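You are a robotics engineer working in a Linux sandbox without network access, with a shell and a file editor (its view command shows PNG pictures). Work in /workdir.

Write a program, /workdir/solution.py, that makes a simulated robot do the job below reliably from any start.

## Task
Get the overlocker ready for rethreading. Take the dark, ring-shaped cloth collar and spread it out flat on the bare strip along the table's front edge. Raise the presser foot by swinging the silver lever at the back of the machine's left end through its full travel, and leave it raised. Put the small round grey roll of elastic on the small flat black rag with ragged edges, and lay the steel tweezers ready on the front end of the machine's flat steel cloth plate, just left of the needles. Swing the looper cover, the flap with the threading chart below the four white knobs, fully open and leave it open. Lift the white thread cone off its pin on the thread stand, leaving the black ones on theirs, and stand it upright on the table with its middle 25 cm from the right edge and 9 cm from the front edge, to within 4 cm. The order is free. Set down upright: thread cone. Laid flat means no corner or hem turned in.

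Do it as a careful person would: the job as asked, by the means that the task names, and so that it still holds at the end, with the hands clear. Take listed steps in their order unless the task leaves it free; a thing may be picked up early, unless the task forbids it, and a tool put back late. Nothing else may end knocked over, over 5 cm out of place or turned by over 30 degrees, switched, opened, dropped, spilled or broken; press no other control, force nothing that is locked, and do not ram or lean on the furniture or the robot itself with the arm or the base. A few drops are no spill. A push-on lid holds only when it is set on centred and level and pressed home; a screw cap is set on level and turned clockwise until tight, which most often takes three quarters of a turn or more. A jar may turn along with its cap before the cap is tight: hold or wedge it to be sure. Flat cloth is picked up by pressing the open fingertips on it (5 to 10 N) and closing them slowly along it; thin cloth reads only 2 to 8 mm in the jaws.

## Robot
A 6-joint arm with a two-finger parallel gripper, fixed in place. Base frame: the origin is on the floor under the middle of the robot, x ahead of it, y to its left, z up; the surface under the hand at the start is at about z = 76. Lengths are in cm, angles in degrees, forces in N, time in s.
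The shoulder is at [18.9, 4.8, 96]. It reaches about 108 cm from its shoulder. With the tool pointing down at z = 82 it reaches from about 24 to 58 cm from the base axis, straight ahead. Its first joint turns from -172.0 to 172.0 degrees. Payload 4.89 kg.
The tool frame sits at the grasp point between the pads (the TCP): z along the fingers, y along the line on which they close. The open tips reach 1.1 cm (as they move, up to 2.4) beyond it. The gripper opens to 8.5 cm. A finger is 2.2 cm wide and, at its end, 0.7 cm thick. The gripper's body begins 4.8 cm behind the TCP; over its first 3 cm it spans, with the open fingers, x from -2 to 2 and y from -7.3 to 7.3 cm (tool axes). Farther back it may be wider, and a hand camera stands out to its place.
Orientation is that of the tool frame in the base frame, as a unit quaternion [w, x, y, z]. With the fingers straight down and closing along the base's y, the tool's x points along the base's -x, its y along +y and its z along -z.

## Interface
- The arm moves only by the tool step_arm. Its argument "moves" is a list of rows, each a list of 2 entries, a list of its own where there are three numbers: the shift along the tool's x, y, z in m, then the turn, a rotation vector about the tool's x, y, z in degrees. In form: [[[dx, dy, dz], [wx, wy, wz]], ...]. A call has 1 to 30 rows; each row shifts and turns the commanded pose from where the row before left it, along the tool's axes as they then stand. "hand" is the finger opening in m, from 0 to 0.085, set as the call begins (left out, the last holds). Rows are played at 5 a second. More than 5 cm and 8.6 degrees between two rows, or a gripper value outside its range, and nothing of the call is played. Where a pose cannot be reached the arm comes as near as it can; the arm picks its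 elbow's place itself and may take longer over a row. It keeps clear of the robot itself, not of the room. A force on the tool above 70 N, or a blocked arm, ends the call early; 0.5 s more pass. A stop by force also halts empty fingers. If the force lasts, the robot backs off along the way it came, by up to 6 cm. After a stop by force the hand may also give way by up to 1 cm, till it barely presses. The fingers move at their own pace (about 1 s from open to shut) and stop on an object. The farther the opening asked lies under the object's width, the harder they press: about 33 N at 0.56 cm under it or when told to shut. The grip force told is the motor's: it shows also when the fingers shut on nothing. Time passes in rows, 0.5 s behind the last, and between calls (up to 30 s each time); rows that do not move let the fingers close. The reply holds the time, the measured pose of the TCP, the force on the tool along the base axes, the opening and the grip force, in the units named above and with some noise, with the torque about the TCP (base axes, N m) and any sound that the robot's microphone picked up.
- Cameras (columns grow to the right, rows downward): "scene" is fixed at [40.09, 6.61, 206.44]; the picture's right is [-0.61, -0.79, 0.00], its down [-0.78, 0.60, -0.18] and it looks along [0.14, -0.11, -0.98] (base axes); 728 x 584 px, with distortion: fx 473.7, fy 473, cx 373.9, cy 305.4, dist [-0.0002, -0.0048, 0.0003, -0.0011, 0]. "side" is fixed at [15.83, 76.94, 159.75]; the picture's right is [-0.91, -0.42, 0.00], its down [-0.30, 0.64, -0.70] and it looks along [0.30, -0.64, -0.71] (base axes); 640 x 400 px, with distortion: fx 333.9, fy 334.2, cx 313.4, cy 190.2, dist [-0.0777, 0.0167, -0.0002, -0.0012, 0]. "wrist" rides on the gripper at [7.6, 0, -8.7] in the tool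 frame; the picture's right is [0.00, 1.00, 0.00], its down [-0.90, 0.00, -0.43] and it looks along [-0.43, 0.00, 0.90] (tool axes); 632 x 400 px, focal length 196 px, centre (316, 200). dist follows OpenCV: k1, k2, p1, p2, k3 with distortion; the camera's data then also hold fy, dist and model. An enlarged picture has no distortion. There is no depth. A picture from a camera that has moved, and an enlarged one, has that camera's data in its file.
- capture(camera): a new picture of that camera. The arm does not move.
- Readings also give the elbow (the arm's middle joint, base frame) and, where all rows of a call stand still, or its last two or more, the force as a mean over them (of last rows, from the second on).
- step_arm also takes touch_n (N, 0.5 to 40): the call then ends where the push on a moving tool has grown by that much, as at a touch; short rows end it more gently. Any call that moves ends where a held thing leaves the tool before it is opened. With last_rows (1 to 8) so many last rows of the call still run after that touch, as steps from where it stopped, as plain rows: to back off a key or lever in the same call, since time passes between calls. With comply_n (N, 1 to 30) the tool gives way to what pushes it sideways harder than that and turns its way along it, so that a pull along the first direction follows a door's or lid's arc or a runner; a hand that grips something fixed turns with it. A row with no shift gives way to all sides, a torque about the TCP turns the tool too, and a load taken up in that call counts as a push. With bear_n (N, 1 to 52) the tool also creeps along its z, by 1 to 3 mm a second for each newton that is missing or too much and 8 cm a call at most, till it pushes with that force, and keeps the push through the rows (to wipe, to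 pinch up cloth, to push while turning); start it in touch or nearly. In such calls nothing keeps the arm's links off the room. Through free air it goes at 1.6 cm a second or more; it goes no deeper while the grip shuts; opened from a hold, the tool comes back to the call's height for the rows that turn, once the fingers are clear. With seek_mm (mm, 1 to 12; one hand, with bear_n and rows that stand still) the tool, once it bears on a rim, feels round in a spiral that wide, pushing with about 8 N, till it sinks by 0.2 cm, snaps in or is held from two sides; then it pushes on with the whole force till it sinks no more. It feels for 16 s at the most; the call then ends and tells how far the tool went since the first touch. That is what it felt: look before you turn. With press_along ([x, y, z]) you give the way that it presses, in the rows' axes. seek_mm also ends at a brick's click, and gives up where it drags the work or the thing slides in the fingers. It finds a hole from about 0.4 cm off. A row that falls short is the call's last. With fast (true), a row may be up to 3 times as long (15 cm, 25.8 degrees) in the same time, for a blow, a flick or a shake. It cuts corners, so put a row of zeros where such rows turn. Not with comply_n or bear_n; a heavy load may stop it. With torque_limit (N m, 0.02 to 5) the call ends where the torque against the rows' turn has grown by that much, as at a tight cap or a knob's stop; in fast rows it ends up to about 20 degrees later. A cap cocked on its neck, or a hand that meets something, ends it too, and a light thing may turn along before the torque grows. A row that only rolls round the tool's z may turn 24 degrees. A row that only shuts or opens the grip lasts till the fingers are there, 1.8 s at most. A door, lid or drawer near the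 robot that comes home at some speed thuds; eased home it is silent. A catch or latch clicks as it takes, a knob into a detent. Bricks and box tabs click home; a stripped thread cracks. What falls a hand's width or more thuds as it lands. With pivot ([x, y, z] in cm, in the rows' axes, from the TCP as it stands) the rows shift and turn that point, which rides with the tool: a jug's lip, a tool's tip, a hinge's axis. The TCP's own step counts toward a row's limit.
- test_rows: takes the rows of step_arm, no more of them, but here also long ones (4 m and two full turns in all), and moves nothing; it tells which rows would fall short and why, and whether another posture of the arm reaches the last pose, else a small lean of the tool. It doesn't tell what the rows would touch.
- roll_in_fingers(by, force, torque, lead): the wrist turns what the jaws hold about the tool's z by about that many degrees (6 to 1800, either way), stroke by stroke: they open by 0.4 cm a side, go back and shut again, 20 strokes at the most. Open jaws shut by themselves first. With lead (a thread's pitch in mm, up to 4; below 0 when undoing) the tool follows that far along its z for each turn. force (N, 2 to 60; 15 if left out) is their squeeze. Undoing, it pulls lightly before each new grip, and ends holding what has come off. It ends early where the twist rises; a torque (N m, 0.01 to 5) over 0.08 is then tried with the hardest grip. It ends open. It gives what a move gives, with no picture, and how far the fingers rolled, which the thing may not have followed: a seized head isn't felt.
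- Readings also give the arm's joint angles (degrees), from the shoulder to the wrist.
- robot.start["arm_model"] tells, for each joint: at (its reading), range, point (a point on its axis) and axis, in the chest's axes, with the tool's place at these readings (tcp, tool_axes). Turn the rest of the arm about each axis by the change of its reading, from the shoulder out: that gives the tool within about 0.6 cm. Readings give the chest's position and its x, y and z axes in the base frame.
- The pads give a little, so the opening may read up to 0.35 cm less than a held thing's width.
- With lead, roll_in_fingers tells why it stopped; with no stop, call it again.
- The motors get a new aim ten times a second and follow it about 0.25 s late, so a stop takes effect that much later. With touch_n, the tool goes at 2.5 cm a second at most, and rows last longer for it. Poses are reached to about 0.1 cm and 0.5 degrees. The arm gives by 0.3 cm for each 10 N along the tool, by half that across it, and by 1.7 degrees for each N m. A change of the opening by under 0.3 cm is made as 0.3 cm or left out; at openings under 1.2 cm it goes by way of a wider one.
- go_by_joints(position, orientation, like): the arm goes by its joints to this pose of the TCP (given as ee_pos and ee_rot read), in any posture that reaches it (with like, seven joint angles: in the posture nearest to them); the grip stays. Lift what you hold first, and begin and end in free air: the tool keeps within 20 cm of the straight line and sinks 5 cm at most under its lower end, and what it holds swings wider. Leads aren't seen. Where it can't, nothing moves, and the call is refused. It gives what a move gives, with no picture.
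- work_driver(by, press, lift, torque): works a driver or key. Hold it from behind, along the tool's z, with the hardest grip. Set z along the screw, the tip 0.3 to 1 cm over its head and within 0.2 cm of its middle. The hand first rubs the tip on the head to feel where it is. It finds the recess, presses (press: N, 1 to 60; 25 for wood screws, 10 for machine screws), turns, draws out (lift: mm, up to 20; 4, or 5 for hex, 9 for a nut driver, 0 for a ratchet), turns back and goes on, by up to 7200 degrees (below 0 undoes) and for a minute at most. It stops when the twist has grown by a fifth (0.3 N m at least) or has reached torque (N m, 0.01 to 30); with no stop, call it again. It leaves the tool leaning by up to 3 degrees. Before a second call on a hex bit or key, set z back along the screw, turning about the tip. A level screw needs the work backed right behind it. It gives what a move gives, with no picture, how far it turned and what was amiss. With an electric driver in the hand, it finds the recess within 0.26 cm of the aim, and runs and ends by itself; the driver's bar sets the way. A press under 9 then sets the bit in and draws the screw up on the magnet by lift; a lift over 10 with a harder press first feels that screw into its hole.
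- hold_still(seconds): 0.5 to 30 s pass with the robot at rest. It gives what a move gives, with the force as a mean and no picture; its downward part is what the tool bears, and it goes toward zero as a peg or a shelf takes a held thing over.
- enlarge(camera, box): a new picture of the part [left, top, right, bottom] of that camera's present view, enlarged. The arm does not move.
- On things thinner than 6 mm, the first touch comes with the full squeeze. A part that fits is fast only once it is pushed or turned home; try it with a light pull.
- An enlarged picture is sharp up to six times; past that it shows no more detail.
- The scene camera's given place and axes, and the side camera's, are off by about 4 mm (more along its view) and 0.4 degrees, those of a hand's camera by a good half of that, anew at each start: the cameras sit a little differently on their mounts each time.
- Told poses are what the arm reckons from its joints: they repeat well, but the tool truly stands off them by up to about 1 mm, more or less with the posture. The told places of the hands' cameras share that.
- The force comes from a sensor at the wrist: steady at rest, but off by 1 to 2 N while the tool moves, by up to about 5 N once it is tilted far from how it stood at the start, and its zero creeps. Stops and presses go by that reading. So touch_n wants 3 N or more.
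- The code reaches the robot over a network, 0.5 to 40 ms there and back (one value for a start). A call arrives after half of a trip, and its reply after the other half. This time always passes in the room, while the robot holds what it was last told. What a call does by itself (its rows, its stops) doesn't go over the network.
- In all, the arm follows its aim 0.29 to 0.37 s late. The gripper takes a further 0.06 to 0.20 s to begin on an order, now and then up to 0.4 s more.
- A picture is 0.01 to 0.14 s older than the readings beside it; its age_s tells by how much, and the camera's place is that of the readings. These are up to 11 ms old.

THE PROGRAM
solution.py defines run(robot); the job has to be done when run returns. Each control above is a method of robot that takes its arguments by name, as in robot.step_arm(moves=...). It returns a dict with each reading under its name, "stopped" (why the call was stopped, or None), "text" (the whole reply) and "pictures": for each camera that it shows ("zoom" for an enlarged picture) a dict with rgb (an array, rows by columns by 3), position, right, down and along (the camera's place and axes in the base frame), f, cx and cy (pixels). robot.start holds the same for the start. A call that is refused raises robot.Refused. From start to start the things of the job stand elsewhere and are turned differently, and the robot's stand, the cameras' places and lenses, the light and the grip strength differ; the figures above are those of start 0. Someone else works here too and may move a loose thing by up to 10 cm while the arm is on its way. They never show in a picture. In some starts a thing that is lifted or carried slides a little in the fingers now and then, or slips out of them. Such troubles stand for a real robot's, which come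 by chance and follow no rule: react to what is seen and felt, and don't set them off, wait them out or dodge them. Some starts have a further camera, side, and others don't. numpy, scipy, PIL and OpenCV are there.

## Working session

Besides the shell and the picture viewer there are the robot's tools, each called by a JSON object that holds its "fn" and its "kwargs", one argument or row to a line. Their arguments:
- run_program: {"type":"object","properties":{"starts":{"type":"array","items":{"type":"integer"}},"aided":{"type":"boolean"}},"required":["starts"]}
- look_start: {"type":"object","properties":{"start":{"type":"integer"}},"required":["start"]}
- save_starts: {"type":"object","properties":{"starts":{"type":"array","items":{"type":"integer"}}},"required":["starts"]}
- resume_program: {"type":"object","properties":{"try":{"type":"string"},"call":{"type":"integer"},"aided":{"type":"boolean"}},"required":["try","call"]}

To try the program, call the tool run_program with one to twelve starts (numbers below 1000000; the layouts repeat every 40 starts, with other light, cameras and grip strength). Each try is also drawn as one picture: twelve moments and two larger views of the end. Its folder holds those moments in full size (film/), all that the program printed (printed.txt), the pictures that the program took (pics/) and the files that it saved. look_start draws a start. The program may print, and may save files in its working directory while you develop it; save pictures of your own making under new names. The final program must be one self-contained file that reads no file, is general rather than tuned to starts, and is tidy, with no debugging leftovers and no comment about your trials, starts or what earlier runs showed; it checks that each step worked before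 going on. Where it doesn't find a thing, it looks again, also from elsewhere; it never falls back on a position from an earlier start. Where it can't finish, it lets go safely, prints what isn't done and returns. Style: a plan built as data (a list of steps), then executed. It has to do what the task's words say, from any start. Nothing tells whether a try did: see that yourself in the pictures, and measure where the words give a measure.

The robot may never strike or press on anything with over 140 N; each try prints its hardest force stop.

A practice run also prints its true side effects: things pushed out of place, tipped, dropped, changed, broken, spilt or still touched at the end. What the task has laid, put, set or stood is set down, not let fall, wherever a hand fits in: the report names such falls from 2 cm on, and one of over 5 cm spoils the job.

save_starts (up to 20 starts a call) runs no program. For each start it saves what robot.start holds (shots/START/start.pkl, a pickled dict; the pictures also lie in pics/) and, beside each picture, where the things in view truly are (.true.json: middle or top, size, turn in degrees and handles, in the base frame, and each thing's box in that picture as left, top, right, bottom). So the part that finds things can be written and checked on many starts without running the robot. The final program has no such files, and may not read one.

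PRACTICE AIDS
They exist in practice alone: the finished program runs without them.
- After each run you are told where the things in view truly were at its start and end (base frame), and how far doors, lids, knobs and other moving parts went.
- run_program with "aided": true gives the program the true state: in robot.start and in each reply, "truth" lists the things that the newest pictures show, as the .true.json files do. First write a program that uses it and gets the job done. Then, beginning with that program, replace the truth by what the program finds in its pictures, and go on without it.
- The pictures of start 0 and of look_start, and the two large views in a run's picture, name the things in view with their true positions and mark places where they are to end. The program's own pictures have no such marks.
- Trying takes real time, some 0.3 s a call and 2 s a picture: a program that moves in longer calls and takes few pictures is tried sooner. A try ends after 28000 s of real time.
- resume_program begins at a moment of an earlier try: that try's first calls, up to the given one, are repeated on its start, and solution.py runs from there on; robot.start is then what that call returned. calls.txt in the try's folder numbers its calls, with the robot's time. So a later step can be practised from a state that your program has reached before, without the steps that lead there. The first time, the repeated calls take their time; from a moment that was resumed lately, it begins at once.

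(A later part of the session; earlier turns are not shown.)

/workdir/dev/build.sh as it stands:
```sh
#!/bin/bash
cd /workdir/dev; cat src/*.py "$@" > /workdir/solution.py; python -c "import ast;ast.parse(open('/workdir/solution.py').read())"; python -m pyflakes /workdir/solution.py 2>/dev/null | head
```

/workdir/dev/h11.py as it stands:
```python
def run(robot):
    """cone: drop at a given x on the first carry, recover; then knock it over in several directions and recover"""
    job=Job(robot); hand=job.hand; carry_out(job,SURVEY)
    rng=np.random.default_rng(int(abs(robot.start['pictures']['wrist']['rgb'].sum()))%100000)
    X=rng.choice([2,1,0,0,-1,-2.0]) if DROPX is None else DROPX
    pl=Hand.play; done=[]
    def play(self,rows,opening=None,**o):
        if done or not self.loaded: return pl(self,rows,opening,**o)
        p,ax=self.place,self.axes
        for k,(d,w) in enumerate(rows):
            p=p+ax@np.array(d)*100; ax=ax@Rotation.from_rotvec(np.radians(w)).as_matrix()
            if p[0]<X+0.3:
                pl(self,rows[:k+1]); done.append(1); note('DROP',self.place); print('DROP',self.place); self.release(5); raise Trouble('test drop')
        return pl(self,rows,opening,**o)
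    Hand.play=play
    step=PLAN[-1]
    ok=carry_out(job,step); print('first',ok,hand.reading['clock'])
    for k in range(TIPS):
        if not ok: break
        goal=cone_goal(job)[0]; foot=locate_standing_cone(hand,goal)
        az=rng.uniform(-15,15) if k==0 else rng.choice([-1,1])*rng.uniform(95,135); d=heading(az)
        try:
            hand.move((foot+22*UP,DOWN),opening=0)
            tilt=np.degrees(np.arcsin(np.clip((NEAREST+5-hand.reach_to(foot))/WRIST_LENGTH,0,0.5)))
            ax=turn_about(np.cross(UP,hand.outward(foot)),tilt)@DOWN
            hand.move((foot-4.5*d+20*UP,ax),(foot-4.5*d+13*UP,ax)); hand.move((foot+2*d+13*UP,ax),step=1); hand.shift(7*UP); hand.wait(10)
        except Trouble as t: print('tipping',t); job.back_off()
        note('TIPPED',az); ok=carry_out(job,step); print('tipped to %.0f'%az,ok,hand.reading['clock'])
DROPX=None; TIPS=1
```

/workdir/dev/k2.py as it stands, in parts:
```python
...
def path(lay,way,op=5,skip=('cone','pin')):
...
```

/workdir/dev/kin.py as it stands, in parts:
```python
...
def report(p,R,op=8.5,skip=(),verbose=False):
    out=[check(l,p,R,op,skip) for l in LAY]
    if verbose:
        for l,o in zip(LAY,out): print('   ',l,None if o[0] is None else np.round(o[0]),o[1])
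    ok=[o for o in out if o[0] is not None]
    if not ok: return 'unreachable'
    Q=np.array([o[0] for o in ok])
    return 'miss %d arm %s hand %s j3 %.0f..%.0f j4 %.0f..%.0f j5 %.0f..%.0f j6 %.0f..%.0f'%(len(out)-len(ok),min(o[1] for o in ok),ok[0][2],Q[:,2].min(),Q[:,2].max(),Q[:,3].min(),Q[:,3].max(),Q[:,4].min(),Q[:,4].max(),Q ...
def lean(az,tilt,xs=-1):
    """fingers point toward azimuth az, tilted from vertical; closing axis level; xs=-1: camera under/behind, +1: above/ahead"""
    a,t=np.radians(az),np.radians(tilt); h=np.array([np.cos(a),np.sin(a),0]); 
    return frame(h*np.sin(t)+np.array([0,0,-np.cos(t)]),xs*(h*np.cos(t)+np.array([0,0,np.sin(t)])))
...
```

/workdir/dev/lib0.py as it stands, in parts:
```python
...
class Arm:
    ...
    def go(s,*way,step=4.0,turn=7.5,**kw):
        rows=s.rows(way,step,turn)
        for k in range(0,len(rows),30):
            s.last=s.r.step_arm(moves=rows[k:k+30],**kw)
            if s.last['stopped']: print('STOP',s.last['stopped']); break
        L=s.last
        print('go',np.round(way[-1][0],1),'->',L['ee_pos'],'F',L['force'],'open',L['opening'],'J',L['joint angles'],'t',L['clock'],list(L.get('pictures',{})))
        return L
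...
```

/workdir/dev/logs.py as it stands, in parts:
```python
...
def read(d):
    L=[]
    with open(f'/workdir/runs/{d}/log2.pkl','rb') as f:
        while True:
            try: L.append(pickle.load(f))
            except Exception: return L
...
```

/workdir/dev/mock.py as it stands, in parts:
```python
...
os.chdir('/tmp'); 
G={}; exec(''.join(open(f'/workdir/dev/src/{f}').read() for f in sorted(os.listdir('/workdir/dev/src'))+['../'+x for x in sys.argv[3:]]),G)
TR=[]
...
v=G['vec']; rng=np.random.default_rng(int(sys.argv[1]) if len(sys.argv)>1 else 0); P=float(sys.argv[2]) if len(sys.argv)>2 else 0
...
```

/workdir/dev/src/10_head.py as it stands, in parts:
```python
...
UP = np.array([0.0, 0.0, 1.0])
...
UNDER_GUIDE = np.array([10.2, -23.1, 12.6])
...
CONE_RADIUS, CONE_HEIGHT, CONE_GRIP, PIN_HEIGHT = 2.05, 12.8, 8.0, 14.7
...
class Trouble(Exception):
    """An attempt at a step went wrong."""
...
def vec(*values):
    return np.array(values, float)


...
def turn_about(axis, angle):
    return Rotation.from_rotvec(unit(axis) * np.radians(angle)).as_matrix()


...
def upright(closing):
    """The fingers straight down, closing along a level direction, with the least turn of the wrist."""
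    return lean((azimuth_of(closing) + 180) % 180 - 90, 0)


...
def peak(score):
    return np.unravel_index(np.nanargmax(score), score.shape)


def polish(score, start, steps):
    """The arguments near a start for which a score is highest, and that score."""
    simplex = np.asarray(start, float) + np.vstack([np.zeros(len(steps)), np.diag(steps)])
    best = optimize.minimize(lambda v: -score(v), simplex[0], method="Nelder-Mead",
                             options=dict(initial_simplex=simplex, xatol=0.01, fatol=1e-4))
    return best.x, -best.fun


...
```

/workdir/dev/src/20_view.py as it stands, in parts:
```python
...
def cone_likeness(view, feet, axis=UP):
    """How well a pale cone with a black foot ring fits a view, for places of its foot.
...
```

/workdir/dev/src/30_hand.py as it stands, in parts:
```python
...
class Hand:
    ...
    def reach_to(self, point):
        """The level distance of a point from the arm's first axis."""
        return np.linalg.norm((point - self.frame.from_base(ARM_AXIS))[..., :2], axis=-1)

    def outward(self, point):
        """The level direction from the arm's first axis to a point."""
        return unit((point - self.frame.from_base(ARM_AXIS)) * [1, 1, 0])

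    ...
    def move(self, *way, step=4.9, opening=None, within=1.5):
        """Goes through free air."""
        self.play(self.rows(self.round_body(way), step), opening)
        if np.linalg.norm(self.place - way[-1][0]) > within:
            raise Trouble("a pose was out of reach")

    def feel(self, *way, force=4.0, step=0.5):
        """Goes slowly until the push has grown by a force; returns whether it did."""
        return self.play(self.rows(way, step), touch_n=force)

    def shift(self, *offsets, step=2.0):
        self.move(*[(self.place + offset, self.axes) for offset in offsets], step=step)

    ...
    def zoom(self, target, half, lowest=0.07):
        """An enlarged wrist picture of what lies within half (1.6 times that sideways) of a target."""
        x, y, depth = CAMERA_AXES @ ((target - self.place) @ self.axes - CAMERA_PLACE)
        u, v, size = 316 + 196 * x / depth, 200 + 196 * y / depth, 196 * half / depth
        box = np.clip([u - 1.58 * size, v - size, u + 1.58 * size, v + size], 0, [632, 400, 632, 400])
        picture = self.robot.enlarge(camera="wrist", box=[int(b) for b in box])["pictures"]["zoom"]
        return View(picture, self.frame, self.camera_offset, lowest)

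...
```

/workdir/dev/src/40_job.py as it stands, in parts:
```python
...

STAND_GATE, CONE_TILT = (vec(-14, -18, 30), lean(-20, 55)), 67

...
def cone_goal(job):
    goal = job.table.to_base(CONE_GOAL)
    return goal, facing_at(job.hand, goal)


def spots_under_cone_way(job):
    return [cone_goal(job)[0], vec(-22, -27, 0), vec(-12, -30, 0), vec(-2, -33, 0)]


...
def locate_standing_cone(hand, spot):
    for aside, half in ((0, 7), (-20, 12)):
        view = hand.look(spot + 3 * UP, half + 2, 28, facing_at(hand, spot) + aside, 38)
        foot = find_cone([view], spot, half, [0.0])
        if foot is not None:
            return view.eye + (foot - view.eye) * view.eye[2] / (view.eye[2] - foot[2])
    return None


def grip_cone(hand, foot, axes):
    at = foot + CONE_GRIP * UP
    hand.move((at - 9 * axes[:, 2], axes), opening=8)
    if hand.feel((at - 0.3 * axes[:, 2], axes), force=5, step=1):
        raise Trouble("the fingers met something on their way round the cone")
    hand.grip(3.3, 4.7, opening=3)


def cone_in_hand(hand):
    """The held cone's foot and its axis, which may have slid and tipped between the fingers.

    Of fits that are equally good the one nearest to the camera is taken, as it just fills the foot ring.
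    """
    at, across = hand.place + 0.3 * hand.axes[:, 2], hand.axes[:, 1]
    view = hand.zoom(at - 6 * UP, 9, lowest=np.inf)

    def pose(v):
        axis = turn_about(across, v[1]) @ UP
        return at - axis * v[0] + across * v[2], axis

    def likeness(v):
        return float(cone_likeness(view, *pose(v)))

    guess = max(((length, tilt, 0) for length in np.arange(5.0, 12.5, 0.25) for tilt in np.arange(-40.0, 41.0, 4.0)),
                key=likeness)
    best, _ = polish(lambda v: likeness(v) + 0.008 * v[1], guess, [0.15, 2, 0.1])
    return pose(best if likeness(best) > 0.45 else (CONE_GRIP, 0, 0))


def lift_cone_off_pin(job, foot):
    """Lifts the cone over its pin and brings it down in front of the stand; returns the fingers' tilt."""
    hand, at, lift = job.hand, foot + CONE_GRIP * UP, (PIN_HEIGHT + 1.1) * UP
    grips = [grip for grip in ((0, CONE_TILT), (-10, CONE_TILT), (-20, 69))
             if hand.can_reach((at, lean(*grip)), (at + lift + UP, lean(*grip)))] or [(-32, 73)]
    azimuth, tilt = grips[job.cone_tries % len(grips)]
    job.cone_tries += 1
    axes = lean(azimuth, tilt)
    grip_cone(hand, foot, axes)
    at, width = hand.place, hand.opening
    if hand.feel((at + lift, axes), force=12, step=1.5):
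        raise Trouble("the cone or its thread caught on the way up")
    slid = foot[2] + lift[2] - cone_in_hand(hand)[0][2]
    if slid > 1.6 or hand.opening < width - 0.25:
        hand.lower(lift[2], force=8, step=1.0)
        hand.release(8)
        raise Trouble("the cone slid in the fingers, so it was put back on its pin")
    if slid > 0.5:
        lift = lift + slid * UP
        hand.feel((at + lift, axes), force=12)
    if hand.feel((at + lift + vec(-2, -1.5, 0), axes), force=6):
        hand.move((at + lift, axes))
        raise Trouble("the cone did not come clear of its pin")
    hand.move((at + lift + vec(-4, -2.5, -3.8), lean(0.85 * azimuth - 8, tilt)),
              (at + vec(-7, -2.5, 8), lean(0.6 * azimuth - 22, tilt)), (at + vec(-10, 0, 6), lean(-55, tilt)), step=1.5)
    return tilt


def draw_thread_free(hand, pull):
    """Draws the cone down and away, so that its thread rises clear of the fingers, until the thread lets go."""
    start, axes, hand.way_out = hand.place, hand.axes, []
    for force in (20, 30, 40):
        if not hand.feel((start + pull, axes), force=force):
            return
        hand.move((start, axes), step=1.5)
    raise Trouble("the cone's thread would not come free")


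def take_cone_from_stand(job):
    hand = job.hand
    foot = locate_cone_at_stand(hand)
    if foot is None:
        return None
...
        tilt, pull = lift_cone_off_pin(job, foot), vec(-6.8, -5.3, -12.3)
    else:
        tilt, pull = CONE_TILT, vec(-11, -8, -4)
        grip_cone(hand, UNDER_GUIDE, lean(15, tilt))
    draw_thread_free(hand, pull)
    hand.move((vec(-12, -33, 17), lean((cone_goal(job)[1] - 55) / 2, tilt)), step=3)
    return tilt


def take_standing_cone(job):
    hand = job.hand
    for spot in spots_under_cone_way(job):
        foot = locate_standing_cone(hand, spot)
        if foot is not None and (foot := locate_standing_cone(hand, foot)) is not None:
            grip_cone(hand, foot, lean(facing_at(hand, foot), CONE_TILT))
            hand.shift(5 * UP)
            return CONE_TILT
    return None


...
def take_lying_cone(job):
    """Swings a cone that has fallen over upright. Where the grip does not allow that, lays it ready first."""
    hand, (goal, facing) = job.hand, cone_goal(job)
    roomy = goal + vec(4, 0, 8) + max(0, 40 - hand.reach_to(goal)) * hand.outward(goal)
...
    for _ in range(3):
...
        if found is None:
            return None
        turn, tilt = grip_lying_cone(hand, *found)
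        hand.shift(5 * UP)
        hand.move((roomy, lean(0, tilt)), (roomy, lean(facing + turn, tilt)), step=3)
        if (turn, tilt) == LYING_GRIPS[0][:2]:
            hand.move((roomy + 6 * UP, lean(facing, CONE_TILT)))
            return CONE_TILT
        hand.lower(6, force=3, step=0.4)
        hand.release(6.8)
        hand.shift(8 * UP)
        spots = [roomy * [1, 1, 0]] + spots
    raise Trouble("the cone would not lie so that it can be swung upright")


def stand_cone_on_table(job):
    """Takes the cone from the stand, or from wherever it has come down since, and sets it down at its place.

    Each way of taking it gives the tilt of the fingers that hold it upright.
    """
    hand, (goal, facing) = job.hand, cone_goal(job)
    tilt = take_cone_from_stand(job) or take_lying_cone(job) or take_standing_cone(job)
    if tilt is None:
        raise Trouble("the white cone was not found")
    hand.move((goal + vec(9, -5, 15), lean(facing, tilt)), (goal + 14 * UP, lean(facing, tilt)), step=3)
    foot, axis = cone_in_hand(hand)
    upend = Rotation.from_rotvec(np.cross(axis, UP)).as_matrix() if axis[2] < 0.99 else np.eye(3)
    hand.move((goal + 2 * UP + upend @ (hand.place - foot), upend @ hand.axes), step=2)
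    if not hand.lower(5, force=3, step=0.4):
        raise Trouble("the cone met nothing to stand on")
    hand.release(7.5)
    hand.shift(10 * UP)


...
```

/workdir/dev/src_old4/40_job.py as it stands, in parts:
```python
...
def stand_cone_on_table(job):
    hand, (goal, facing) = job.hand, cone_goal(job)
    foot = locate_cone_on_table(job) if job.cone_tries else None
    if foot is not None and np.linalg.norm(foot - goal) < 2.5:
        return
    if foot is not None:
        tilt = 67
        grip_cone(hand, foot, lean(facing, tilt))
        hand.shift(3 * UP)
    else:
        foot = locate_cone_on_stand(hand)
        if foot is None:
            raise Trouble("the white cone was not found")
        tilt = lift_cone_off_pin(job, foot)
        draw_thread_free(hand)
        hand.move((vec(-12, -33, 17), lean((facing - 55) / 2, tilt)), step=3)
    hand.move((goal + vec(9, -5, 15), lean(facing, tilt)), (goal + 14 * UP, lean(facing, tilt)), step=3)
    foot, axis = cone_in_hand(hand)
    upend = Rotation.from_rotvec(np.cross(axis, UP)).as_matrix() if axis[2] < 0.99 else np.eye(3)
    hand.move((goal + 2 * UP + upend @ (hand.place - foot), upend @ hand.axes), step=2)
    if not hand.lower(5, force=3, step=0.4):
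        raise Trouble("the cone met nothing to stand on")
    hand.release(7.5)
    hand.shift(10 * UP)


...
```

```bash
cd /workdir/dev; python - <<'E'
def sub(f,a,b):
    s=open(f).read(); assert s.count(a)==1,(f,a,s.count(a)); open(f,'w').write(s.replace(a,b))
J='src/40_job.py'
s=open(J).read(); i=s.index('def cone_in_hand'); j=s.index('def lift_cone_off_pin')
s=s[:i]+'''def cone_in_hand(hand):
    """The foot of the held cone, which may have slid, and the angle by which it has tipped away from the camera.

    All that is dark counts alike, so that the bore does not pass for the foot ring. Of fits that are equally good
    the one nearest to the camera is taken, as it just fills that ring.
    """
    at, across = hand.place + 0.3 * hand.axes[:, 2], hand.axes[:, 1]
    view = hand.zoom(at - 6 * UP, 9, lowest=np.inf)
    view.tone = np.maximum(view.tone, np.percentile(view.tone, 75) - 1.4)

    def pose(length, aside, tipped):
        axis = turn_about(across, tipped) @ UP
        return at - np.multiply.outer(length, axis) + np.multiply.outer(aside, across), axis

    lengths, asides = np.meshgrid(np.arange(5.0, 12.5, 0.15), np.linspace(-0.45, 0.45, 7))
    tips = np.arange(-30, 61, 3)
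    tip, *cell = peak(np.array([cone_likeness(view, *pose(lengths, asides, tipped)) for tipped in tips]))
    best, score = polish(lambda v: cone_likeness(view, *pose(*v)) + 0.008 * v[2],
                         [lengths[tuple(cell)], asides[tuple(cell)], tips[tip]], [0.15, 0.1, 2])
    best = best if score > 0.45 else (CONE_GRIP, 0, 0)
    return pose(*best)[0], best[2]


'''+s[j:]
i=s.index('def lift_cone_off_pin'); j=s.index('def take_standing_cone')
print(s[i:j])
open(J,'w').write(s)
sub(J,'''              (at + vec(-7, -2.5, 8), lean(0.6 * azimuth - 22, tilt)), (at + vec(-10, 0, 6), lean(-55, tilt)), step=1.5)
''','''              (at + vec(-7, -2.5, 8), lean(0.6 * azimuth - 22, tilt)), step=1.5)
''')
sub(J,'''def draw_thread_free(hand, pull):
    """Draws the cone down and away, so that its thread rises clear of the fingers, until the thread lets go."""
    start, axes, hand.way_out = hand.place, hand.axes, []
    for force in (20, 30, 40):
        if not hand.feel((start + pull, axes), force=force):
            return
        hand.move((start, axes), step=1.5)
''','''def draw_thread_free(hand, axes):
    """Draws the cone down and away, so that its thread rises clear of the fingers, until the thread lets go."""
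    for force in (20, 30, 40):
        hand.move((UNDER_GUIDE + vec(-6, -9.6, 17.6), axes), step=1.5)
        hand.way_out = []
        if not hand.feel((hand.place + vec(-6.8, -5.3, -12.3), axes), force=force):
            return
''')
sub(J,'''        tilt, pull = lift_cone_off_pin(job, foot), vec(-6.8, -5.3, -12.3)
    else:
        tilt, pull = CONE_TILT, vec(-11, -8, -4)
        grip_cone(hand, UNDER_GUIDE, lean(15, tilt))
    draw_thread_free(hand, pull)
''','''        tilt = lift_cone_off_pin(job, foot)
    else:
        tilt = CONE_TILT
        grip_cone(hand, UNDER_GUIDE, lean(15, tilt))
        hand.shift(vec(-4, -2, 3))
    draw_thread_free(hand, lean(-55, tilt))
''')
sub(J,"for aside, half in ((0, 7), (-20, 12)):","for aside, half in ((0, 7), (15, 12)):")
sub(J,'''    hand, (goal, facing) = job.hand, cone_goal(job)
    roomy = goal + vec(4, 0, 8) + max(0, 40 - hand.reach_to(goal)) * hand.outward(goal)
''','''    hand, facing, roomy = job.hand, cone_goal(job)[1], room_to_swing(job)
''')
sub(J,'''def spots_under_cone_way(job):''','''def room_to_swing(job):
    """A place near the cone's goal where the hand can swing it between lying and upright."""
    hand, goal = job.hand, cone_goal(job)[0]
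    return goal + vec(4, 0, 8) + max(0, 40 - hand.reach_to(goal)) * hand.outward(goal)


def spots_under_cone_way(job):''')
sub(J,'''    foot, axis = cone_in_hand(hand)
    upend = Rotation.from_rotvec(np.cross(axis, UP)).as_matrix() if axis[2] < 0.99 else np.eye(3)
    hand.move((goal + 2 * UP + upend @ (hand.place - foot), upend @ hand.axes), step=2)
''','''    foot, tipped = cone_in_hand(hand)
    if tilt + tipped > FLATTEST_TILT + 8:
        hand.move((room_to_swing(job), lean(facing, tilt + tipped - 90)), step=3)
        raise Trouble("the cone has tipped in the fingers, so it is laid down to be taken anew")
    axes = lean(facing, min(tilt + tipped, FLATTEST_TILT) if abs(tipped) > 8 else tilt)
    hand.move((goal + 2 * UP + axes @ hand.axes.T @ (hand.place - foot), axes), step=2)
''')
sub(J,"STAND_GATE, CONE_TILT = (vec(-14, -18, 30), lean(-20, 55)), 67","STAND_GATE, CONE_TILT, FLATTEST_TILT = (vec(-14, -18, 30), lean(-20, 55)), 67, 73")
sub(J,"or [(-32, 73)]","or [(-32, FLATTEST_TILT)]")
E
cat > /tmp/k.py <<'E'
import sys; sys.path.insert(0,'/workdir/dev')
from kin import *
O=np.array([63.72,-24.7,76.]); v=lambda *a:np.array(a,float)
a=v(9.9,-23.1,20.6)+v(-4,-2,3); b=v(4.2,-32.7,30.2)
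for t in np.linspace(0,1,6):
    print(t,report(O+a+(b-a)*t,lean(15-70*t,67),3.8,('cone',)))
E
python /tmp/k.py; ./build.sh devlog.py h11.py; python mock.py 1 2>&1 | tail -3
```

```text
def lift_cone_off_pin(job, foot):
    """Lifts the cone over its pin and brings it down in front of the stand; returns the fingers' tilt."""
    hand, at, lift = job.hand, foot + CONE_GRIP * UP, (PIN_HEIGHT + 1.1) * UP
    grips = [grip for grip in ((0, CONE_TILT), (-10, CONE_TILT), (-20, 69))
             if hand.can_reach((at, lean(*grip)), (at + lift + UP, lean(*grip)))] or [(-32, 73)]
    azimuth, tilt = grips[job.cone_tries % len(grips)]
    job.cone_tries += 1
    axes = lean(azimuth, tilt)
    grip_cone(hand, foot, axes)
    at, width = hand.place, hand.opening
    if hand.feel((at + lift, axes), force=12, step=1.5):
        raise Trouble("the cone or its thread caught on the way up")
    slid = foot[2] + lift[2] - cone_in_hand(hand)[0][2]
    if slid > 1.6 or hand.opening < width - 0.25:
        hand.lower(lift[2], force=8, step=1.0)
        hand.release(8)
        raise Trouble("the cone slid in the fingers, so it was put back on its pin")
    if slid > 0.5:
        lift = lift + slid * UP
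        hand.feel((at + lift, axes), force=12)
    if hand.feel((at + lift + vec(-2, -1.5, 0), axes), force=6):
        hand.move((at + lift, axes))
        raise Trouble("the cone did not come clear of its pin")
    hand.move((at + lift + vec(-4, -2.5, -3.8), lean(0.85 * azimuth - 8, tilt)),
              (at + vec(-7, -2.5, 8), lean(0.6 * azimuth - 22, tilt)), (at + vec(-10, 0, 6), lean(-55, tilt)), step=1.5)
    return tilt


def draw_thread_free(hand, pull):
    """Draws the cone down and away, so that its thread rises clear of the fingers, until the thread lets go."""
    start, axes, hand.way_out = hand.place, hand.axes, []
    for force in (20, 30, 40):
        if not hand.feel((start + pull, axes), force=force):
            return
        hand.move((start, axes), step=1.5)
    raise Trouble("the cone's thread would not come free")


def take_cone_from_stand(job):
    hand = job.hand
    foot = locate_cone_at_stand(hand)
    if foot is None:
        return None
    if np.linalg.norm(foot - UNDER_GUIDE) > 7.5:
        tilt, pull = lift_cone_off_pin(job, foot), vec(-6.8, -5.3, -12.3)
    else:
        tilt, pull = CONE_TILT, vec(-11, -8, -4)
        grip_cone(hand, UNDER_GUIDE, lean(15, tilt))
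    draw_thread_free(hand, pull)
    hand.move((vec(-12, -33, 17), lean((cone_goal(job)[1] - 55) / 2, tilt)), step=3)
    return tilt



0.0 miss 0 arm (14.1, 'w3-rod') hand (6.3, 'body') j3 41..120 j4 115..194 j5 24..36 j6 -77..-36
0.2 miss 0 arm (13.8, 'w3-rod') hand (7.2, 'body') j3 50..122 j4 148..205 j5 30..49 j6 -48..-22
0.4 miss 0 arm (13.0, 'w3-rod') hand (8.1, 'body') j3 54..123 j4 166..210 j5 41..65 j6 -30..-12
0.6000000000000001 miss 0 arm (11.7, 'w3-rod') hand (8.6, 'rod') j3 57..122 j4 175..210 j5 54..82 j6 -18..-3
0.8 miss 0 arm (9.9, 'w3-rod') hand (7.0, 'rod') j3 58..118 j4 178..207 j5 69..100 j6 -9..4
1.0 miss 0 arm (7.6, 'w3-rod') hand (5.2, 'rod') j3 55..113 j4 177..201 j5 85..116 j6 -2..12
Not done: raise the presser foot; open the looper cover
calls 255
```

```bash
cd /workdir/dev; sed -i 's/^DROPX=None; TIPS=1/DROPX=None; TIPS=0/; s/rng.choice(\[2,1,0,0,-1,-2.0\])/rng.choice([2,1,0,0,3,5.0])/' h11.py; ./build.sh devlog.py h11.py
```

```text
(no output)
```

{"fn": "run_program", "kwargs": {
  "starts": [10,1,12,35,3]
}}

```text
start 10: the program ran to its end; ended at 176 s after 109 calls; force stops 0; side effects: none; picture: runs/046_start10/film.png
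truly, at the start (base frame, cm): collar middle [63.3, 8.1, 80.2], its own corners [[61.8, 10.7, 76.1], [60.1, 3.6, 77.1], [66.8, 3.4, 82.6], [68.8, 12.4, 76.3]], 67% lying open; sewing table front top [35.5, 1.0, 76.0], turned -90.0 degrees; foot lifter lever middle [83.0, 4.8, 95.0], turned to -0.0 degrees (shut 0.0, open 40.0); elastic roll middle [46.5, -11.4, 76.6], turned -48.0 degrees; rag middle [60.2, -37.3, 76.2], its own corners [[58.2, -28.6, 76.1], [55.3, -43.9, 76.2], [65.9, -44.8, 76.1], [64.4, -30.1, 76.1]], 100% lying open; tweezers middle [57.2, -17.4, 76.4], turned -82.0 degrees; cloth plate top [66.0, 3.0, 82.5], turned -90.0 degrees; looper cover middle [66.7, -13.4, 84.5], turned to -0.0 degrees (shut 0.0, open 80.0); part-used thread cone middle [78.2, -47.4, 98.4], turned -30.0 degrees; lamp head middle [65.2, -2.2, 108.6], turned to 0.0 degrees (shut -50.0, open 50.0); foot pressure screw middle [75.8, -1.0, 100.6], turned to 0.0 degrees (shut -180.0, open 180.0); left needle tension knob middle [65.8, -9.9, 93.7], turned to 0.0 degrees (shut -120.0, open 120.0)
truly, at the end (base frame, cm): collar middle [63.3, 8.1, 80.2], its own corners [[61.8, 10.7, 76.1], [60.1, 3.6, 77.1], [66.8, 3.4, 82.6], [68.8, 12.4, 76.3]], 67% lying open; sewing table front top [35.5, 1.0, 76.0], turned -90.0 degrees; foot lifter lever middle [83.0, 4.8, 95.0], turned to -0.0 degrees (shut 0.0, open 40.0); elastic roll middle [46.5, -11.4, 76.6], turned -48.0 degrees; rag middle [60.2, -37.3, 76.2], its own corners [[58.2, -28.6, 76.1], [55.3, -43.9, 76.2], [65.9, -44.8, 76.1], [64.4, -30.1, 76.1]], 100% lying open; tweezers middle [57.2, -17.4, 76.4], turned -82.0 degrees; cloth plate top [66.0, 3.0, 82.5], turned -90.0 degrees; looper cover middle [66.7, -13.4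, 84.5], turned to -0.0 degrees (shut 0.0, open 80.0); part-used thread cone middle [30.1, -34.7, 82.4], turned 48.0 degrees
truly, parts that move: foot lifter lever turns from 0 (shut) to 40 (open) degrees: -0 at the start, -0 to -0 on the way, -0 at the end; looper cover turns from 0 (shut) to 80 (open) degrees: -0 at the start, -0 to -0 on the way, -0 at the end; lamp head turns from -50 (shut) to 50 (open) degrees: 0 at the start, 0 to 0 on the way, 0 at the end; foot pressure screw turns from -180 (shut) to 180 (open) degrees: 0 at the start, 0 to 0 on the way, 0 at the end; left needle tension knob turns from -120 (shut) to 120 (open) degrees: 0 at the start, 0 to 0 on the way, 0 at the end; needle bar slides from 0 (shut) to 20 (open) mm: 0 at the start, 0 to 0 on the way, 0 at the end; presser foot slides from 0 (shut) to 8 (open) mm: -0 at the start, -0 to -0 on the way, -0 at the end; right needle tension knob turns from -120 (shut) to 120 (open) degrees: 0 at the start, 0 to 0 on the way, 0 at the end
DROP [  0.37 -35.54  23.46]
stand the white cone on the table: Trouble('test drop')
stand the white cone on the table: Trouble('the white cone was not found')
first True 176.1

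start 1: the program ran to its end; ended at 180 s after 110 calls; force stops 0; side effects: none; picture: runs/046_start1/film.png
truly, at the start (base frame, cm): collar middle [63.3, -1.9, 80.2], its own corners [[61.8, 0.7, 76.1], [60.1, -6.4, 77.1], [66.8, -6.6, 82.6], [68.8, 2.5, 76.3]], 67% lying open; sewing table front top [35.5, -9.0, 76.0], turned -90.0 degrees; foot lifter lever middle [83.0, -5.2, 95.0], turned to -0.0 degrees (shut 0.0, open 40.0); elastic roll middle [53.8, -27.6, 76.6], turned -90.0 degrees; rag middle [60.3, -47.3, 76.2], its own corners [[58.2, -38.6, 76.1], [55.4, -53.9, 76.2], [66.0, -54.8, 76.1], [64.4, -40.1, 76.1]], 100% lying open; tweezers middle [46.3, -26.4, 76.4], turned -56.0 degrees; cloth plate top [66.0, -7.0, 82.5], turned -90.0 degrees; looper cover middle [66.7, -23.3, 84.5], turned to -0.0 degrees (shut 0.0, open 80.0); part-used thread cone middle [78.2, -57.4, 98.4], turned -30.0 degrees; needle magnet middle [70.4, -36.5, 98.8], turned -70.0 degrees; machine thread middle [74.2, -35.7, 106.5]; lower looper tension knob middle [65.8, -29.5, 93.7], turned to 0.0 degrees (shut -120.0, open 120.0); upper looper tension knob middle [65.8, -26.3, 93.7], turned to 0.0 degrees (shut -120.0, open 120.0); lamp head middle [65.2, -12.2, 108.6], turned to 0.0 degrees (shut -50.0, open 50.0); right needle tension knob middle [65.8, -23.1, 93.7], turned to 0.0 degrees (shut -120.0, open 120.0)
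truly, at the end (base frame, cm): collar middle [63.3, -1.9, 80.2], its own corners [[61.8, 0.7, 76.1], [60.1, -6.4, 77.1], [66.8, -6.6, 82.6], [68.8, 2.5, 76.3]], 67% lying open; sewing table front top [35.5, -9.0, 76.0], turned -90.0 degrees; foot lifter lever middle [83.0, -5.2, 95.0], turned to -0.0 degrees (shut 0.0, open 40.0); elastic roll middle [53.8, -27.6, 76.6], turned -90.0 degrees; rag middle [60.3, -47.3, 76.2], its own corners [[58.2, -38.6, 76.1], [55.4, -53.9, 76.2], [66.0, -54.8, 76.1], [64.4, -40.1, 76.1]], 100% lying open; tweezers middle [46.3, -26.4, 76.4], turned -56.0 degrees; cloth plate top [66.0, -7.0, 82.5], turned -90.0 degrees; looper cover middle [66.7, -23.3, 84.5], turned to -0.0 degrees (shut 0.0, open 80.0); part-used thread cone middle [30.3, -44.6, 82.4], turned -155.0 degrees; tweezers arm middle [45.7, -26.5, 76.4], turned to -0.0 degrees (shut 0.0, open 4.0)
truly, parts that move: foot lifter lever turns from 0 (shut) to 40 (open) degrees: -0 at the start, -0 to -0 on the way, -0 at the end; looper cover turns from 0 (shut) to 80 (open) degrees: -0 at the start, -0 to -0 on the way, -0 at the end; lower looper tension knob turns from -120 (shut) to 120 (open) degrees: 0 at the start, 0 to 0 on the way, 0 at the end; upper looper tension knob turns from -120 (shut) to 120 (open) degrees: 0 at the start, 0 to 0 on the way, 0 at the end; lamp head turns from -50 (shut) to 50 (open) degrees: 0 at the start, 0 to 0 on the way, 0 at the end; right needle tension knob turns from -120 (shut) to 120 (open) degrees: 0 at the start, 0 to 0 on the way, 0 at the end; needle bar slides from 0 (shut) to 20 (open) mm: 0 at the start, 0 to 0 on the way, 0 at the end; tweezers arm turns from 0 (shut) to 4 (open) degrees: -0 at the start, -0 to -0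 on the way, -0 at the end
DROP [  0.42 -35.57  23.34]
stand the white cone on the table: Trouble('test drop')
stand the white cone on the table: Trouble('the white cone was not found')
first True 180.4

start 12: the program ran to its end; ended at 180 s after 109 calls; force stops 0; side effects: none; picture: runs/046_start12/film.png
truly, at the start (base frame, cm): collar middle [63.3, 28.1, 80.2], its own corners [[61.8, 30.7, 76.1], [60.1, 23.6, 77.1], [66.8, 23.4, 82.6], [68.8, 32.5, 76.3]], 67% lying open; sewing table front top [35.5, 21.0, 76.0], turned -90.0 degrees; foot lifter lever middle [83.0, 24.8, 95.0], turned to -0.0 degrees (shut 0.0, open 40.0); elastic roll middle [51.7, 5.2, 76.6], turned 167.0 degrees; rag middle [60.3, -17.3, 76.2], its own corners [[58.2, -8.6, 76.1], [55.4, -23.9, 76.2], [66.0, -24.8, 76.1], [64.4, -10.1, 76.1]], 100% lying open; tweezers middle [57.2, 2.6, 76.4], turned -82.0 degrees; cloth plate top [66.0, 23.0, 82.5], turned -90.0 degrees; looper cover middle [66.7, 6.7, 84.5], turned to -0.0 degrees (shut 0.0, open 80.0); part-used thread cone middle [78.2, -27.4, 98.4], turned -30.0 degrees; lamp head middle [65.2, 17.8, 108.6], turned to 0.0 degrees (shut -50.0, open 50.0); left needle tension knob middle [65.8, 10.1, 93.7], turned to 0.0 degrees (shut -120.0, open 120.0); foot pressure screw middle [75.8, 19.0, 100.6], turned to 0.0 degrees (shut -180.0, open 180.0); lamp neck middle [74.7, 6.8, 105.2], turned to 0.0 degrees (shut -25.0, open 70.0); right needle tension knob middle [65.8, 6.9, 93.7], turned to 0.0 degrees (shut -120.0, open 120.0); upper looper tension knob middle [65.8, 3.7, 93.7], turned to 0.0 degrees (shut -120.0, open 120.0); oil plug middle [77.4, 9.5, 99.6], turned -90.0 degrees
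truly, at the end (base frame, cm): collar middle [63.3, 28.1, 80.2], its own corners [[61.8, 30.7, 76.1], [60.1, 23.6, 77.1], [66.8, 23.4, 82.6], [68.8, 32.5, 76.3]], 67% lying open; sewing table front top [35.5, 21.0, 76.0], turned -90.0 degrees; foot lifter lever middle [83.0, 24.8, 95.0], turned to -0.0 degrees (shut 0.0, open 40.0); elastic roll middle [51.7, 5.2, 76.6], turned 167.0 degrees; rag middle [60.3, -17.3, 76.2], its own corners [[58.2, -8.6, 76.1], [55.4, -23.9, 76.2], [66.0, -24.8, 76.1], [64.4, -10.1, 76.1]], 100% lying open; tweezers middle [57.2, 2.6, 76.4], turned -82.0 degrees; cloth plate top [66.0, 23.0, 82.5], turned -90.0 degrees; looper cover middle [66.7, 6.7, 84.5], turned to -0.0 degrees (shut 0.0, open 80.0); part-used thread cone middle [31.2, -15.6, 82.4], turned 53.0 degrees; tweezers arm middle [56.6, 2.8, 76.4], turned to -0.0 degrees (shut 0.0, open 4.0)
truly, parts that move: foot lifter lever turns from 0 (shut) to 40 (open) degrees: -0 at the start, -0 to -0 on the way, -0 at the end; looper cover turns from 0 (shut) to 80 (open) degrees: -0 at the start, -0 to -0 on the way, -0 at the end; lamp head turns from -50 (shut) to 50 (open) degrees: 0 at the start, 0 to 0 on the way, 0 at the end; left needle tension knob turns from -120 (shut) to 120 (open) degrees: 0 at the start, 0 to 0 on the way, 0 at the end; foot pressure screw turns from -180 (shut) to 180 (open) degrees: 0 at the start, 0 to 0 on the way, 0 at the end; lamp neck turns from -25 (shut) to 70 (open) degrees: 0 at the start, 0 to 0 on the way, 0 at the end; right needle tension knob turns from -120 (shut) to 120 (open) degrees: 0 at the start, 0 to 0 on the way, 0 at the end; upper looper tension knob turns from -120 (shut) to 120 (open) degrees: 0 at the start, 0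 to 0 on the way, 0 at the end
DROP [  2.27 -34.25  26.68]
stand the white cone on the table: Trouble('test drop')
stand the white cone on the table: Trouble('the white cone was not found')
first True 179.5

start 35: the program ran to its end; ended at 176 s after 109 calls; force stops 0; side effects: none; picture: runs/046_start35/film.png
truly, at the start (base frame, cm): collar middle [63.3, -21.9, 80.2], its own corners [[61.8, -19.3, 76.1], [60.1, -26.4, 77.1], [66.8, -26.6, 82.6], [68.8, -17.6, 76.3]], 67% lying open; sewing table front top [35.5, -29.0, 76.0], turned -90.0 degrees; foot lifter lever middle [83.0, -25.2, 95.0], turned to -0.0 degrees (shut 0.0, open 40.0); elastic roll middle [43.7, -49.5, 76.6], turned -17.0 degrees; rag middle [60.2, -67.3, 76.2], its own corners [[58.2, -58.6, 76.1], [55.3, -73.9, 76.2], [65.9, -74.8, 76.1], [64.4, -60.1, 76.1]], 100% lying open; tweezers middle [52.9, -51.6, 76.4], turned -117.0 degrees; cloth plate top [66.0, -27.0, 82.5], turned -90.0 degrees; looper cover middle [66.7, -43.4, 84.5], turned to -0.0 degrees (shut 0.0, open 80.0); part-used thread cone middle [78.2, -77.4, 98.4], turned -30.0 degrees
truly, at the end (base frame, cm): collar middle [63.3, -21.9, 80.2], its own corners [[61.8, -19.3, 76.1], [60.1, -26.4, 77.1], [66.8, -26.6, 82.6], [68.8, -17.6, 76.3]], 67% lying open; sewing table front top [35.5, -29.0, 76.0], turned -90.0 degrees; foot lifter lever middle [83.0, -25.2, 95.0], turned to -0.0 degrees (shut 0.0, open 40.0); elastic roll middle [43.7, -49.5, 76.6], turned -17.0 degrees; rag middle [60.2, -67.3, 76.2], its own corners [[58.2, -58.6, 76.1], [55.3, -73.9, 76.2], [65.9, -74.8, 76.1], [64.4, -60.1, 76.1]], 100% lying open; tweezers middle [52.9, -51.6, 76.4], turned -117.0 degrees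; cloth plate top [66.0, -27.0, 82.5], turned -90.0 degrees; looper cover middle [66.7, -43.4, 84.5], turned to -0.0 degrees (shut 0.0, open 80.0); part-used thread cone middle [29.7, -63.9, 82.4], turned -144.0 degrees; tweezers arm middle [52.4, -51.1, 76.4], turned to -0.0 degrees (shut 0.0, open 4.0)
truly, parts that move: foot lifter lever turns from 0 (shut) to 40 (open) degrees: -0 at the start, -0 to -0 on the way, -0 at the end; looper cover turns from 0 (shut) to 80 (open) degrees: -0 at the start, -0 to -0 on the way, -0 at the end; lamp head turns from -50 (shut) to 50 (open) degrees: 0 at the start, 0 to 0 on the way, 0 at the end; lamp neck turns from -25 (shut) to 70 (open) degrees: 0 at the start, 0 to 0 on the way, 0 at the end; upper looper tension knob turns from -120 (shut) to 120 (open) degrees: 0 at the start, 0 to 0 on the way, 0 at the end; right needle tension knob turns from -120 (shut) to 120 (open) degrees: 0 at the start, 0 to 0 on the way, 0 at the end; lower looper tension knob turns from -120 (shut) to 120 (open) degrees: 0 at the start, 0 to 0 on the way, 0 at the end; needle bar slides from 0 (shut) to 20 (open) mm: 0 at the start, 0 to 0 on the way, 0 at the end
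DROP [  3.14 -33.53  28.26]
stand the white cone on the table: Trouble('test drop')
stand the white cone on the table: Trouble('the white cone was not found')
first True 176.2

start 3: the program ran to its end; ended at 180 s after 109 calls; force stops 0; side effects: none; picture: runs/046_start3/film.png
truly, at the start (base frame, cm): collar middle [53.1, 36.4, 80.2], its own corners [[50.2, 37.2, 76.1], [54.1, 30.9, 77.1], [59.0, 35.6, 82.6], [54.0, 43.4, 76.3]], 67% lying open; sewing table front top [38.5, 11.7, 76.0], turned -45.0 degrees; foot lifter lever middle [69.4, 48.0, 95.0], turned to -0.0 degrees (shut 0.0, open 40.0); elastic roll middle [59.7, -2.7, 76.6], turned -62.0 degrees; rag middle [83.1, 2.1, 76.2], its own corners [[75.5, 6.8, 76.1], [84.3, -6.0, 76.2], [92.5, 0.8, 76.1], [81.0, 10.2, 76.1]], 100% lying open; tweezers middle [61.1, 7.3, 76.4], turned 121.0 degrees; cloth plate top [58.7, 34.7, 82.5], turned -45.0 degrees; looper cover middle [70.7, 23.6, 84.5], turned to -0.0 degrees (shut 0.0, open 80.0); part-used thread cone middle [103.0, 7.7, 98.4], turned 15.0 degrees
truly, at the end (base frame, cm): collar middle [53.1, 36.4, 80.2], its own corners [[50.2, 37.2, 76.1], [54.1, 30.9, 77.1], [59.0, 35.6, 82.6], [54.0, 43.4, 76.3]], 67% lying open; sewing table front top [38.5, 11.7, 76.0], turned -45.0 degrees; foot lifter lever middle [69.4, 48.0, 95.0], turned to -0.0 degrees (shut 0.0, open 40.0); elastic roll middle [59.7, -2.7, 76.6], turned -62.0 degrees; rag middle [83.1, 2.1, 76.2], its own corners [[75.5, 6.8, 76.1], [84.3, -6.0, 76.2], [92.5, 0.8, 76.1], [81.0, 10.2, 76.1]], 100% lying open; tweezers middle [61.1, 7.3, 76.4], turned 121.0 degrees; cloth plate top [58.7, 34.7, 82.5], turned -45.0 degrees; looper cover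 middle [70.7, 23.6, 84.5], turned to -0.0 degrees (shut 0.0, open 80.0); part-used thread cone middle [59.7, -17.3, 82.4], turned -87.0 degrees; tweezers arm middle [61.7, 7.4, 76.4], turned to -0.0 degrees (shut 0.0, open 4.0)
truly, parts that move: foot lifter lever turns from 0 (shut) to 40 (open) degrees: -0 at the start, -0 to -0 on the way, -0 at the end; looper cover turns from 0 (shut) to 80 (open) degrees: -0 at the start, -0 to -0 on the way, -0 at the end; lower looper tension knob turns from -120 (shut) to 120 (open) degrees: 0 at the start, 0 to 0 on the way, 0 at the end; upper looper tension knob turns from -120 (shut) to 120 (open) degrees: 0 at the start, 0 to 0 on the way, 0 at the end; right needle tension knob turns from -120 (shut) to 120 (open) degrees: 0 at the start, 0 to 0 on the way, 0 at the end; lamp button slides from 0 (shut) to 2 (open) mm: -0 at the start, -0 to -0 on the way, -0 at the end; needle bar slides from 0 (shut) to 20 (open) mm: 0 at the start, 0 to 0 on the way, 0 at the end; lamp head turns from -50 (shut) to 50 (open) degrees: 0 at the start, 0 to 0 on the way, 0 at the end
DROP [  0.45 -35.42  23.44]
stand the white cone on the table: Trouble('test drop')
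stand the white cone on the table: Trouble('the white cone was not found')
first True 179.9
```

```bash
cd /workdir/dev; ./build.sh; awk 'length>120{print FILENAME": "FNR": "length}' ../solution.py; python - <<'E'
import ast,re
s=open('/workdir/solution.py').read(); t=ast.parse(s)
names=[]
for n in ast.walk(t):
    if isinstance(n,(ast.FunctionDef,ast.ClassDef)): names.append(n.name)
for n in t.body:
    if isinstance(n,ast.Assign):
        for x in ast.walk(n.targets[0]):
            if isinstance(x,ast.Name): names.append(x.id)
print([n for n in names if len(re.findall(r'\b'+n+r'\b',s))<2])
print(len(s.splitlines()))
E
grep -n "open(\|start 0\|trial\|debug" ../solution.py; sed -n '/^# The thread cone/,/the plan$/p' ../solution.py; python mock.py 2 | tail -2
```

```text
[]
1437
1180:def cover_is_open(job):
# The thread cone

STAND_GATE, CONE_TILT, FLATTEST_TILT = (vec(-14, -18, 30), lean(-20, 55)), 67, 73

# Grips on a lying cone: the turn from its axis, the tilt and the way from its middle to its tip. The first lets the
# hand swing it upright; the flat ones reach under the stand.
LYING_GRIPS = [(0, CONE_TILT - 90, 1.6), (180, -20, 1.6), (0, 20, 1.6), (180, 20, 1.6),
               (0, 40, -2.5), (180, 40, 2.5), (-22, 40, -2.5), (158, 40, 2.5)]


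def facing_at(hand, place):
    """The azimuth along which the leaning hand reaches a place of the table well."""
    return float(np.interp(hand.reach_to(place), [29, 43, 60, 80, 95], [50, 25, 10, 10, -10]))


def cone_goal(job):
    goal = job.table.to_base(CONE_GOAL)
    return goal, facing_at(job.hand, goal)


def room_to_swing(job):
    """A place near the cone's goal where the hand can swing it between lying and upright."""
    hand, goal = job.hand, cone_goal(job)[0]
    return goal + vec(4, 0, 8) + max(0, 40 - hand.reach_to(goal)) * hand.outward(goal)


def spots_under_cone_way(job):
    return [cone_goal(job)[0], vec(-22, -27, 0), vec(-12, -30, 0), vec(-2, -33, 0)]


def locate_cone_at_stand(hand):
    """The foot of the cone, on its pin or hanging by its thread from the guide; or None."""
    hand.enter(STAND_GATE)
    for *spot, azimuth in ((14, -32, 16, -15), (*UNDER_GUIDE, 0), (20, -20, 16, -15), (8, -42, 16, -15)):
        views = [hand.look(spot + 7 * UP, 11.5, 33, azimuth + aside, 15) for aside in (0, -30)]
        foot = find_cone(views, spot, 10, spot[2] + np.linspace(-1, 1, 5))
        if foot is not None:
            return foot
    hand.withdraw()
    return None


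def locate_standing_cone(hand, spot):
    for aside, half in ((0, 7), (15, 12)):
        view = hand.look(spot + 3 * UP, half + 2, 28, facing_at(hand, spot) + aside, 38)
        foot = find_cone([view], spot, half, [0.0])
        if foot is not None:
            return view.eye + (foot - view.eye) * view.eye[2] / (view.eye[2] - foot[2])
    return None


def grip_cone(hand, foot, axes):
    at = foot + CONE_GRIP * UP
    hand.move((at - 9 * axes[:, 2], axes), opening=8)
    if hand.feel((at - 0.3 * axes[:, 2], axes), force=5, step=1):
        raise Trouble("the fingers met something on their way round the cone")
    hand.grip(3.3, 4.7, opening=3)


def cone_in_hand(hand):
    """The foot of the held cone, which may have slid, and the angle by which it has tipped away from the camera.

    All that is dark counts alike, so that the bore does not pass for the foot ring. Of fits that are equally good
    the one nearest to the camera is taken, as it just fills that ring.
    """
    at, across = hand.place + 0.3 * hand.axes[:, 2], hand.axes[:, 1]
    view = hand.zoom(at - 6 * UP, 9, lowest=np.inf)
    view.tone = np.maximum(view.tone, np.percentile(view.tone, 75) - 1.4)

    def pose(length, aside, tipped):
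        axis = turn_about(across, tipped) @ UP
        return at - np.multiply.outer(length, axis) + np.multiply.outer(aside, across), axis

    lengths, asides = np.meshgrid(np.arange(5.0, 12.5, 0.15), np.linspace(-0.45, 0.45, 7))
    tips = np.arange(-30, 61, 3)
    tip, *cell = peak(np.array([cone_likeness(view, *pose(lengths, asides, tipped)) for tipped in tips]))
    best, score = polish(lambda v: cone_likeness(view, *pose(*v)) + 0.008 * v[2],
                         [lengths[tuple(cell)], asides[tuple(cell)], tips[tip]], [0.15, 0.1, 2])
    best = best if score > 0.45 else (CONE_GRIP, 0, 0)
    return pose(*best)[0], best[2]


def lift_cone_off_pin(job, foot):
    """Lifts the cone over its pin and brings it down in front of the stand; returns the fingers' tilt."""
    hand, at, lift = job.hand, foot + CONE_GRIP * UP, (PIN_HEIGHT + 1.1) * UP
    grips = [grip for grip in ((0, CONE_TILT), (-10, CONE_TILT), (-20, 69))
             if hand.can_reach((at, lean(*grip)), (at + lift + UP, lean(*grip)))] or [(-32, FLATTEST_TILT)]
    azimuth, tilt = grips[job.cone_tries % len(grips)]
    job.cone_tries += 1
    axes = lean(azimuth, tilt)
    grip_cone(hand, foot, axes)
    at, width = hand.place, hand.opening
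    if hand.feel((at + lift, axes), force=12, step=1.5):
        raise Trouble("the cone or its thread caught on the way up")
    slid = foot[2] + lift[2] - cone_in_hand(hand)[0][2]
    if slid > 1.6 or hand.opening < width - 0.25:
        hand.lower(lift[2], force=8, step=1.0)
        hand.release(8)
        raise Trouble("the cone slid in the fingers, so it was put back on its pin")
    if slid > 0.5:
        lift = lift + slid * UP
        hand.feel((at + lift, axes), force=12)
    if hand.feel((at + lift + vec(-2, -1.5, 0), axes), force=6):
        hand.move((at + lift, axes))
        raise Trouble("the cone did not come clear of its pin")
    hand.move((at + lift + vec(-4, -2.5, -3.8), lean(0.85 * azimuth - 8, tilt)),
              (at + vec(-7, -2.5, 8), lean(0.6 * azimuth - 22, tilt)), step=1.5)
    return tilt


def draw_thread_free(hand, axes):
    """Draws the cone down and away, so that its thread rises clear of the fingers, until the thread lets go."""
    for force in (20, 30, 40):
        hand.move((UNDER_GUIDE + vec(-6, -9.6, 17.6), axes), step=1.5)
        hand.way_out = []
        if not hand.feel((hand.place + vec(-6.8, -5.3, -12.3), axes), force=force):
            return
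    raise Trouble("the cone's thread would not come free")


def take_cone_from_stand(job):
    hand = job.hand
    foot = locate_cone_at_stand(hand)
    if foot is None:
        return None
    if np.linalg.norm(foot - UNDER_GUIDE) > 7.5:
        tilt = lift_cone_off_pin(job, foot)
    else:
        tilt = CONE_TILT
        grip_cone(hand, UNDER_GUIDE, lean(15, tilt))
        hand.shift(vec(-4, -2, 3))
    draw_thread_free(hand, lean(-55, tilt))
    hand.move((vec(-12, -33, 17), lean((cone_goal(job)[1] - 55) / 2, tilt)), step=3)
    return tilt


def take_standing_cone(job):
    hand = job.hand
    for spot in spots_under_cone_way(job):
        foot = locate_standing_cone(hand, spot)
        if foot is not None and (foot := locate_standing_cone(hand, foot)) is not None:
            grip_cone(hand, foot, lean(facing_at(hand, foot), CONE_TILT))
            hand.shift(5 * UP)
            return CONE_TILT
    return None


def grip_lying_cone(hand, middle, tip):
    """Takes a lying cone by the first grip that has room and is in reach; gives that grip's turn and tilt."""
    for turn, tilt, along in LYING_GRIPS:
        axes = lean(azimuth_of(tip) + turn, tilt)
        at = middle + along * tip - 0.85 * axes[:, 2]
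        above = at - 7 * axes[:, 2]
        body = at + np.array([[0, HALF_WIDTH, -8], [0, -HALF_WIDTH, -8], [0, 0, -WRIST_LENGTH]]) @ axes.T
        way = [(above + 3 * UP, axes), (above, axes), (at, axes)]
        if room_for_hand(body).min() > -2 and hand.can_reach(*way):
            hand.move(*way[:-1], opening=6.8)
            if hand.feel(way[-1], force=5) and hand.place[2] > at[2] + 0.4:
                raise Trouble("the fingers came down on something beside the cone")
            hand.grip(3.3, 4.7, opening=3)
            return turn, tilt
    raise Trouble("the cone lies out of reach")


def take_lying_cone(job):
    """Swings a cone that has fallen over upright. Where the grip does not allow that, lays it ready first."""
    hand, facing, roomy = job.hand, cone_goal(job)[1], room_to_swing(job)
    spots = spots_under_cone_way(job) + [vec(-17, -2, 0), vec(-28, -2, 0)]
    for _ in range(3):
        found, _ = job.scan(find_lying_cone, spots, 14)
        if found is None:
            return None
        turn, tilt = grip_lying_cone(hand, *found)
        hand.shift(5 * UP)
        hand.move((roomy, lean(0, tilt)), (roomy, lean(facing + turn, tilt)), step=3)
        if (turn, tilt) == LYING_GRIPS[0][:2]:
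            hand.move((roomy + 6 * UP, lean(facing, CONE_TILT)))
            return CONE_TILT
        hand.lower(6, force=3, step=0.4)
        hand.release(6.8)
        hand.shift(8 * UP)
        spots = [roomy * [1, 1, 0]] + spots
    raise Trouble("the cone would not lie so that it can be swung upright")


def stand_cone_on_table(job):
    """Takes the cone from the stand, or from wherever it has come down since, and sets it down at its place.

    Each way of taking it gives the tilt of the fingers that hold it upright.
    """
    hand, (goal, facing) = job.hand, cone_goal(job)
    tilt = take_cone_from_stand(job) or take_lying_cone(job) or take_standing_cone(job)
    if tilt is None:
        raise Trouble("the white cone was not found")
    hand.move((goal + vec(9, -5, 15), lean(facing, tilt)), (goal + 14 * UP, lean(facing, tilt)), step=3)
    foot, tipped = cone_in_hand(hand)
    if tilt + tipped > FLATTEST_TILT + 8:
        hand.move((room_to_swing(job), lean(facing, tilt + tipped - 90)), step=3)
        raise Trouble("the cone has tipped in the fingers, so it is laid down to be taken anew")
    axes = lean(facing, min(tilt + tipped, FLATTEST_TILT) if abs(tipped) > 8 else tilt)
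    hand.move((goal + 2 * UP + axes @ hand.axes.T @ (hand.place - foot), axes), step=2)
    if not hand.lower(5, force=3, step=0.4):
        raise Trouble("the cone met nothing to stand on")
    hand.release(7.5)
    hand.shift(10 * UP)


def cone_stands_at_goal(job):
    goal = cone_goal(job)[0]
    foot = locate_standing_cone(job.hand, goal)
    return foot is not None and np.linalg.norm(foot - goal) < 2.5


# ---------------------------------------------------------------------------------------------- the plan
Not done: raise the presser foot; open the looper cover
calls 268
```

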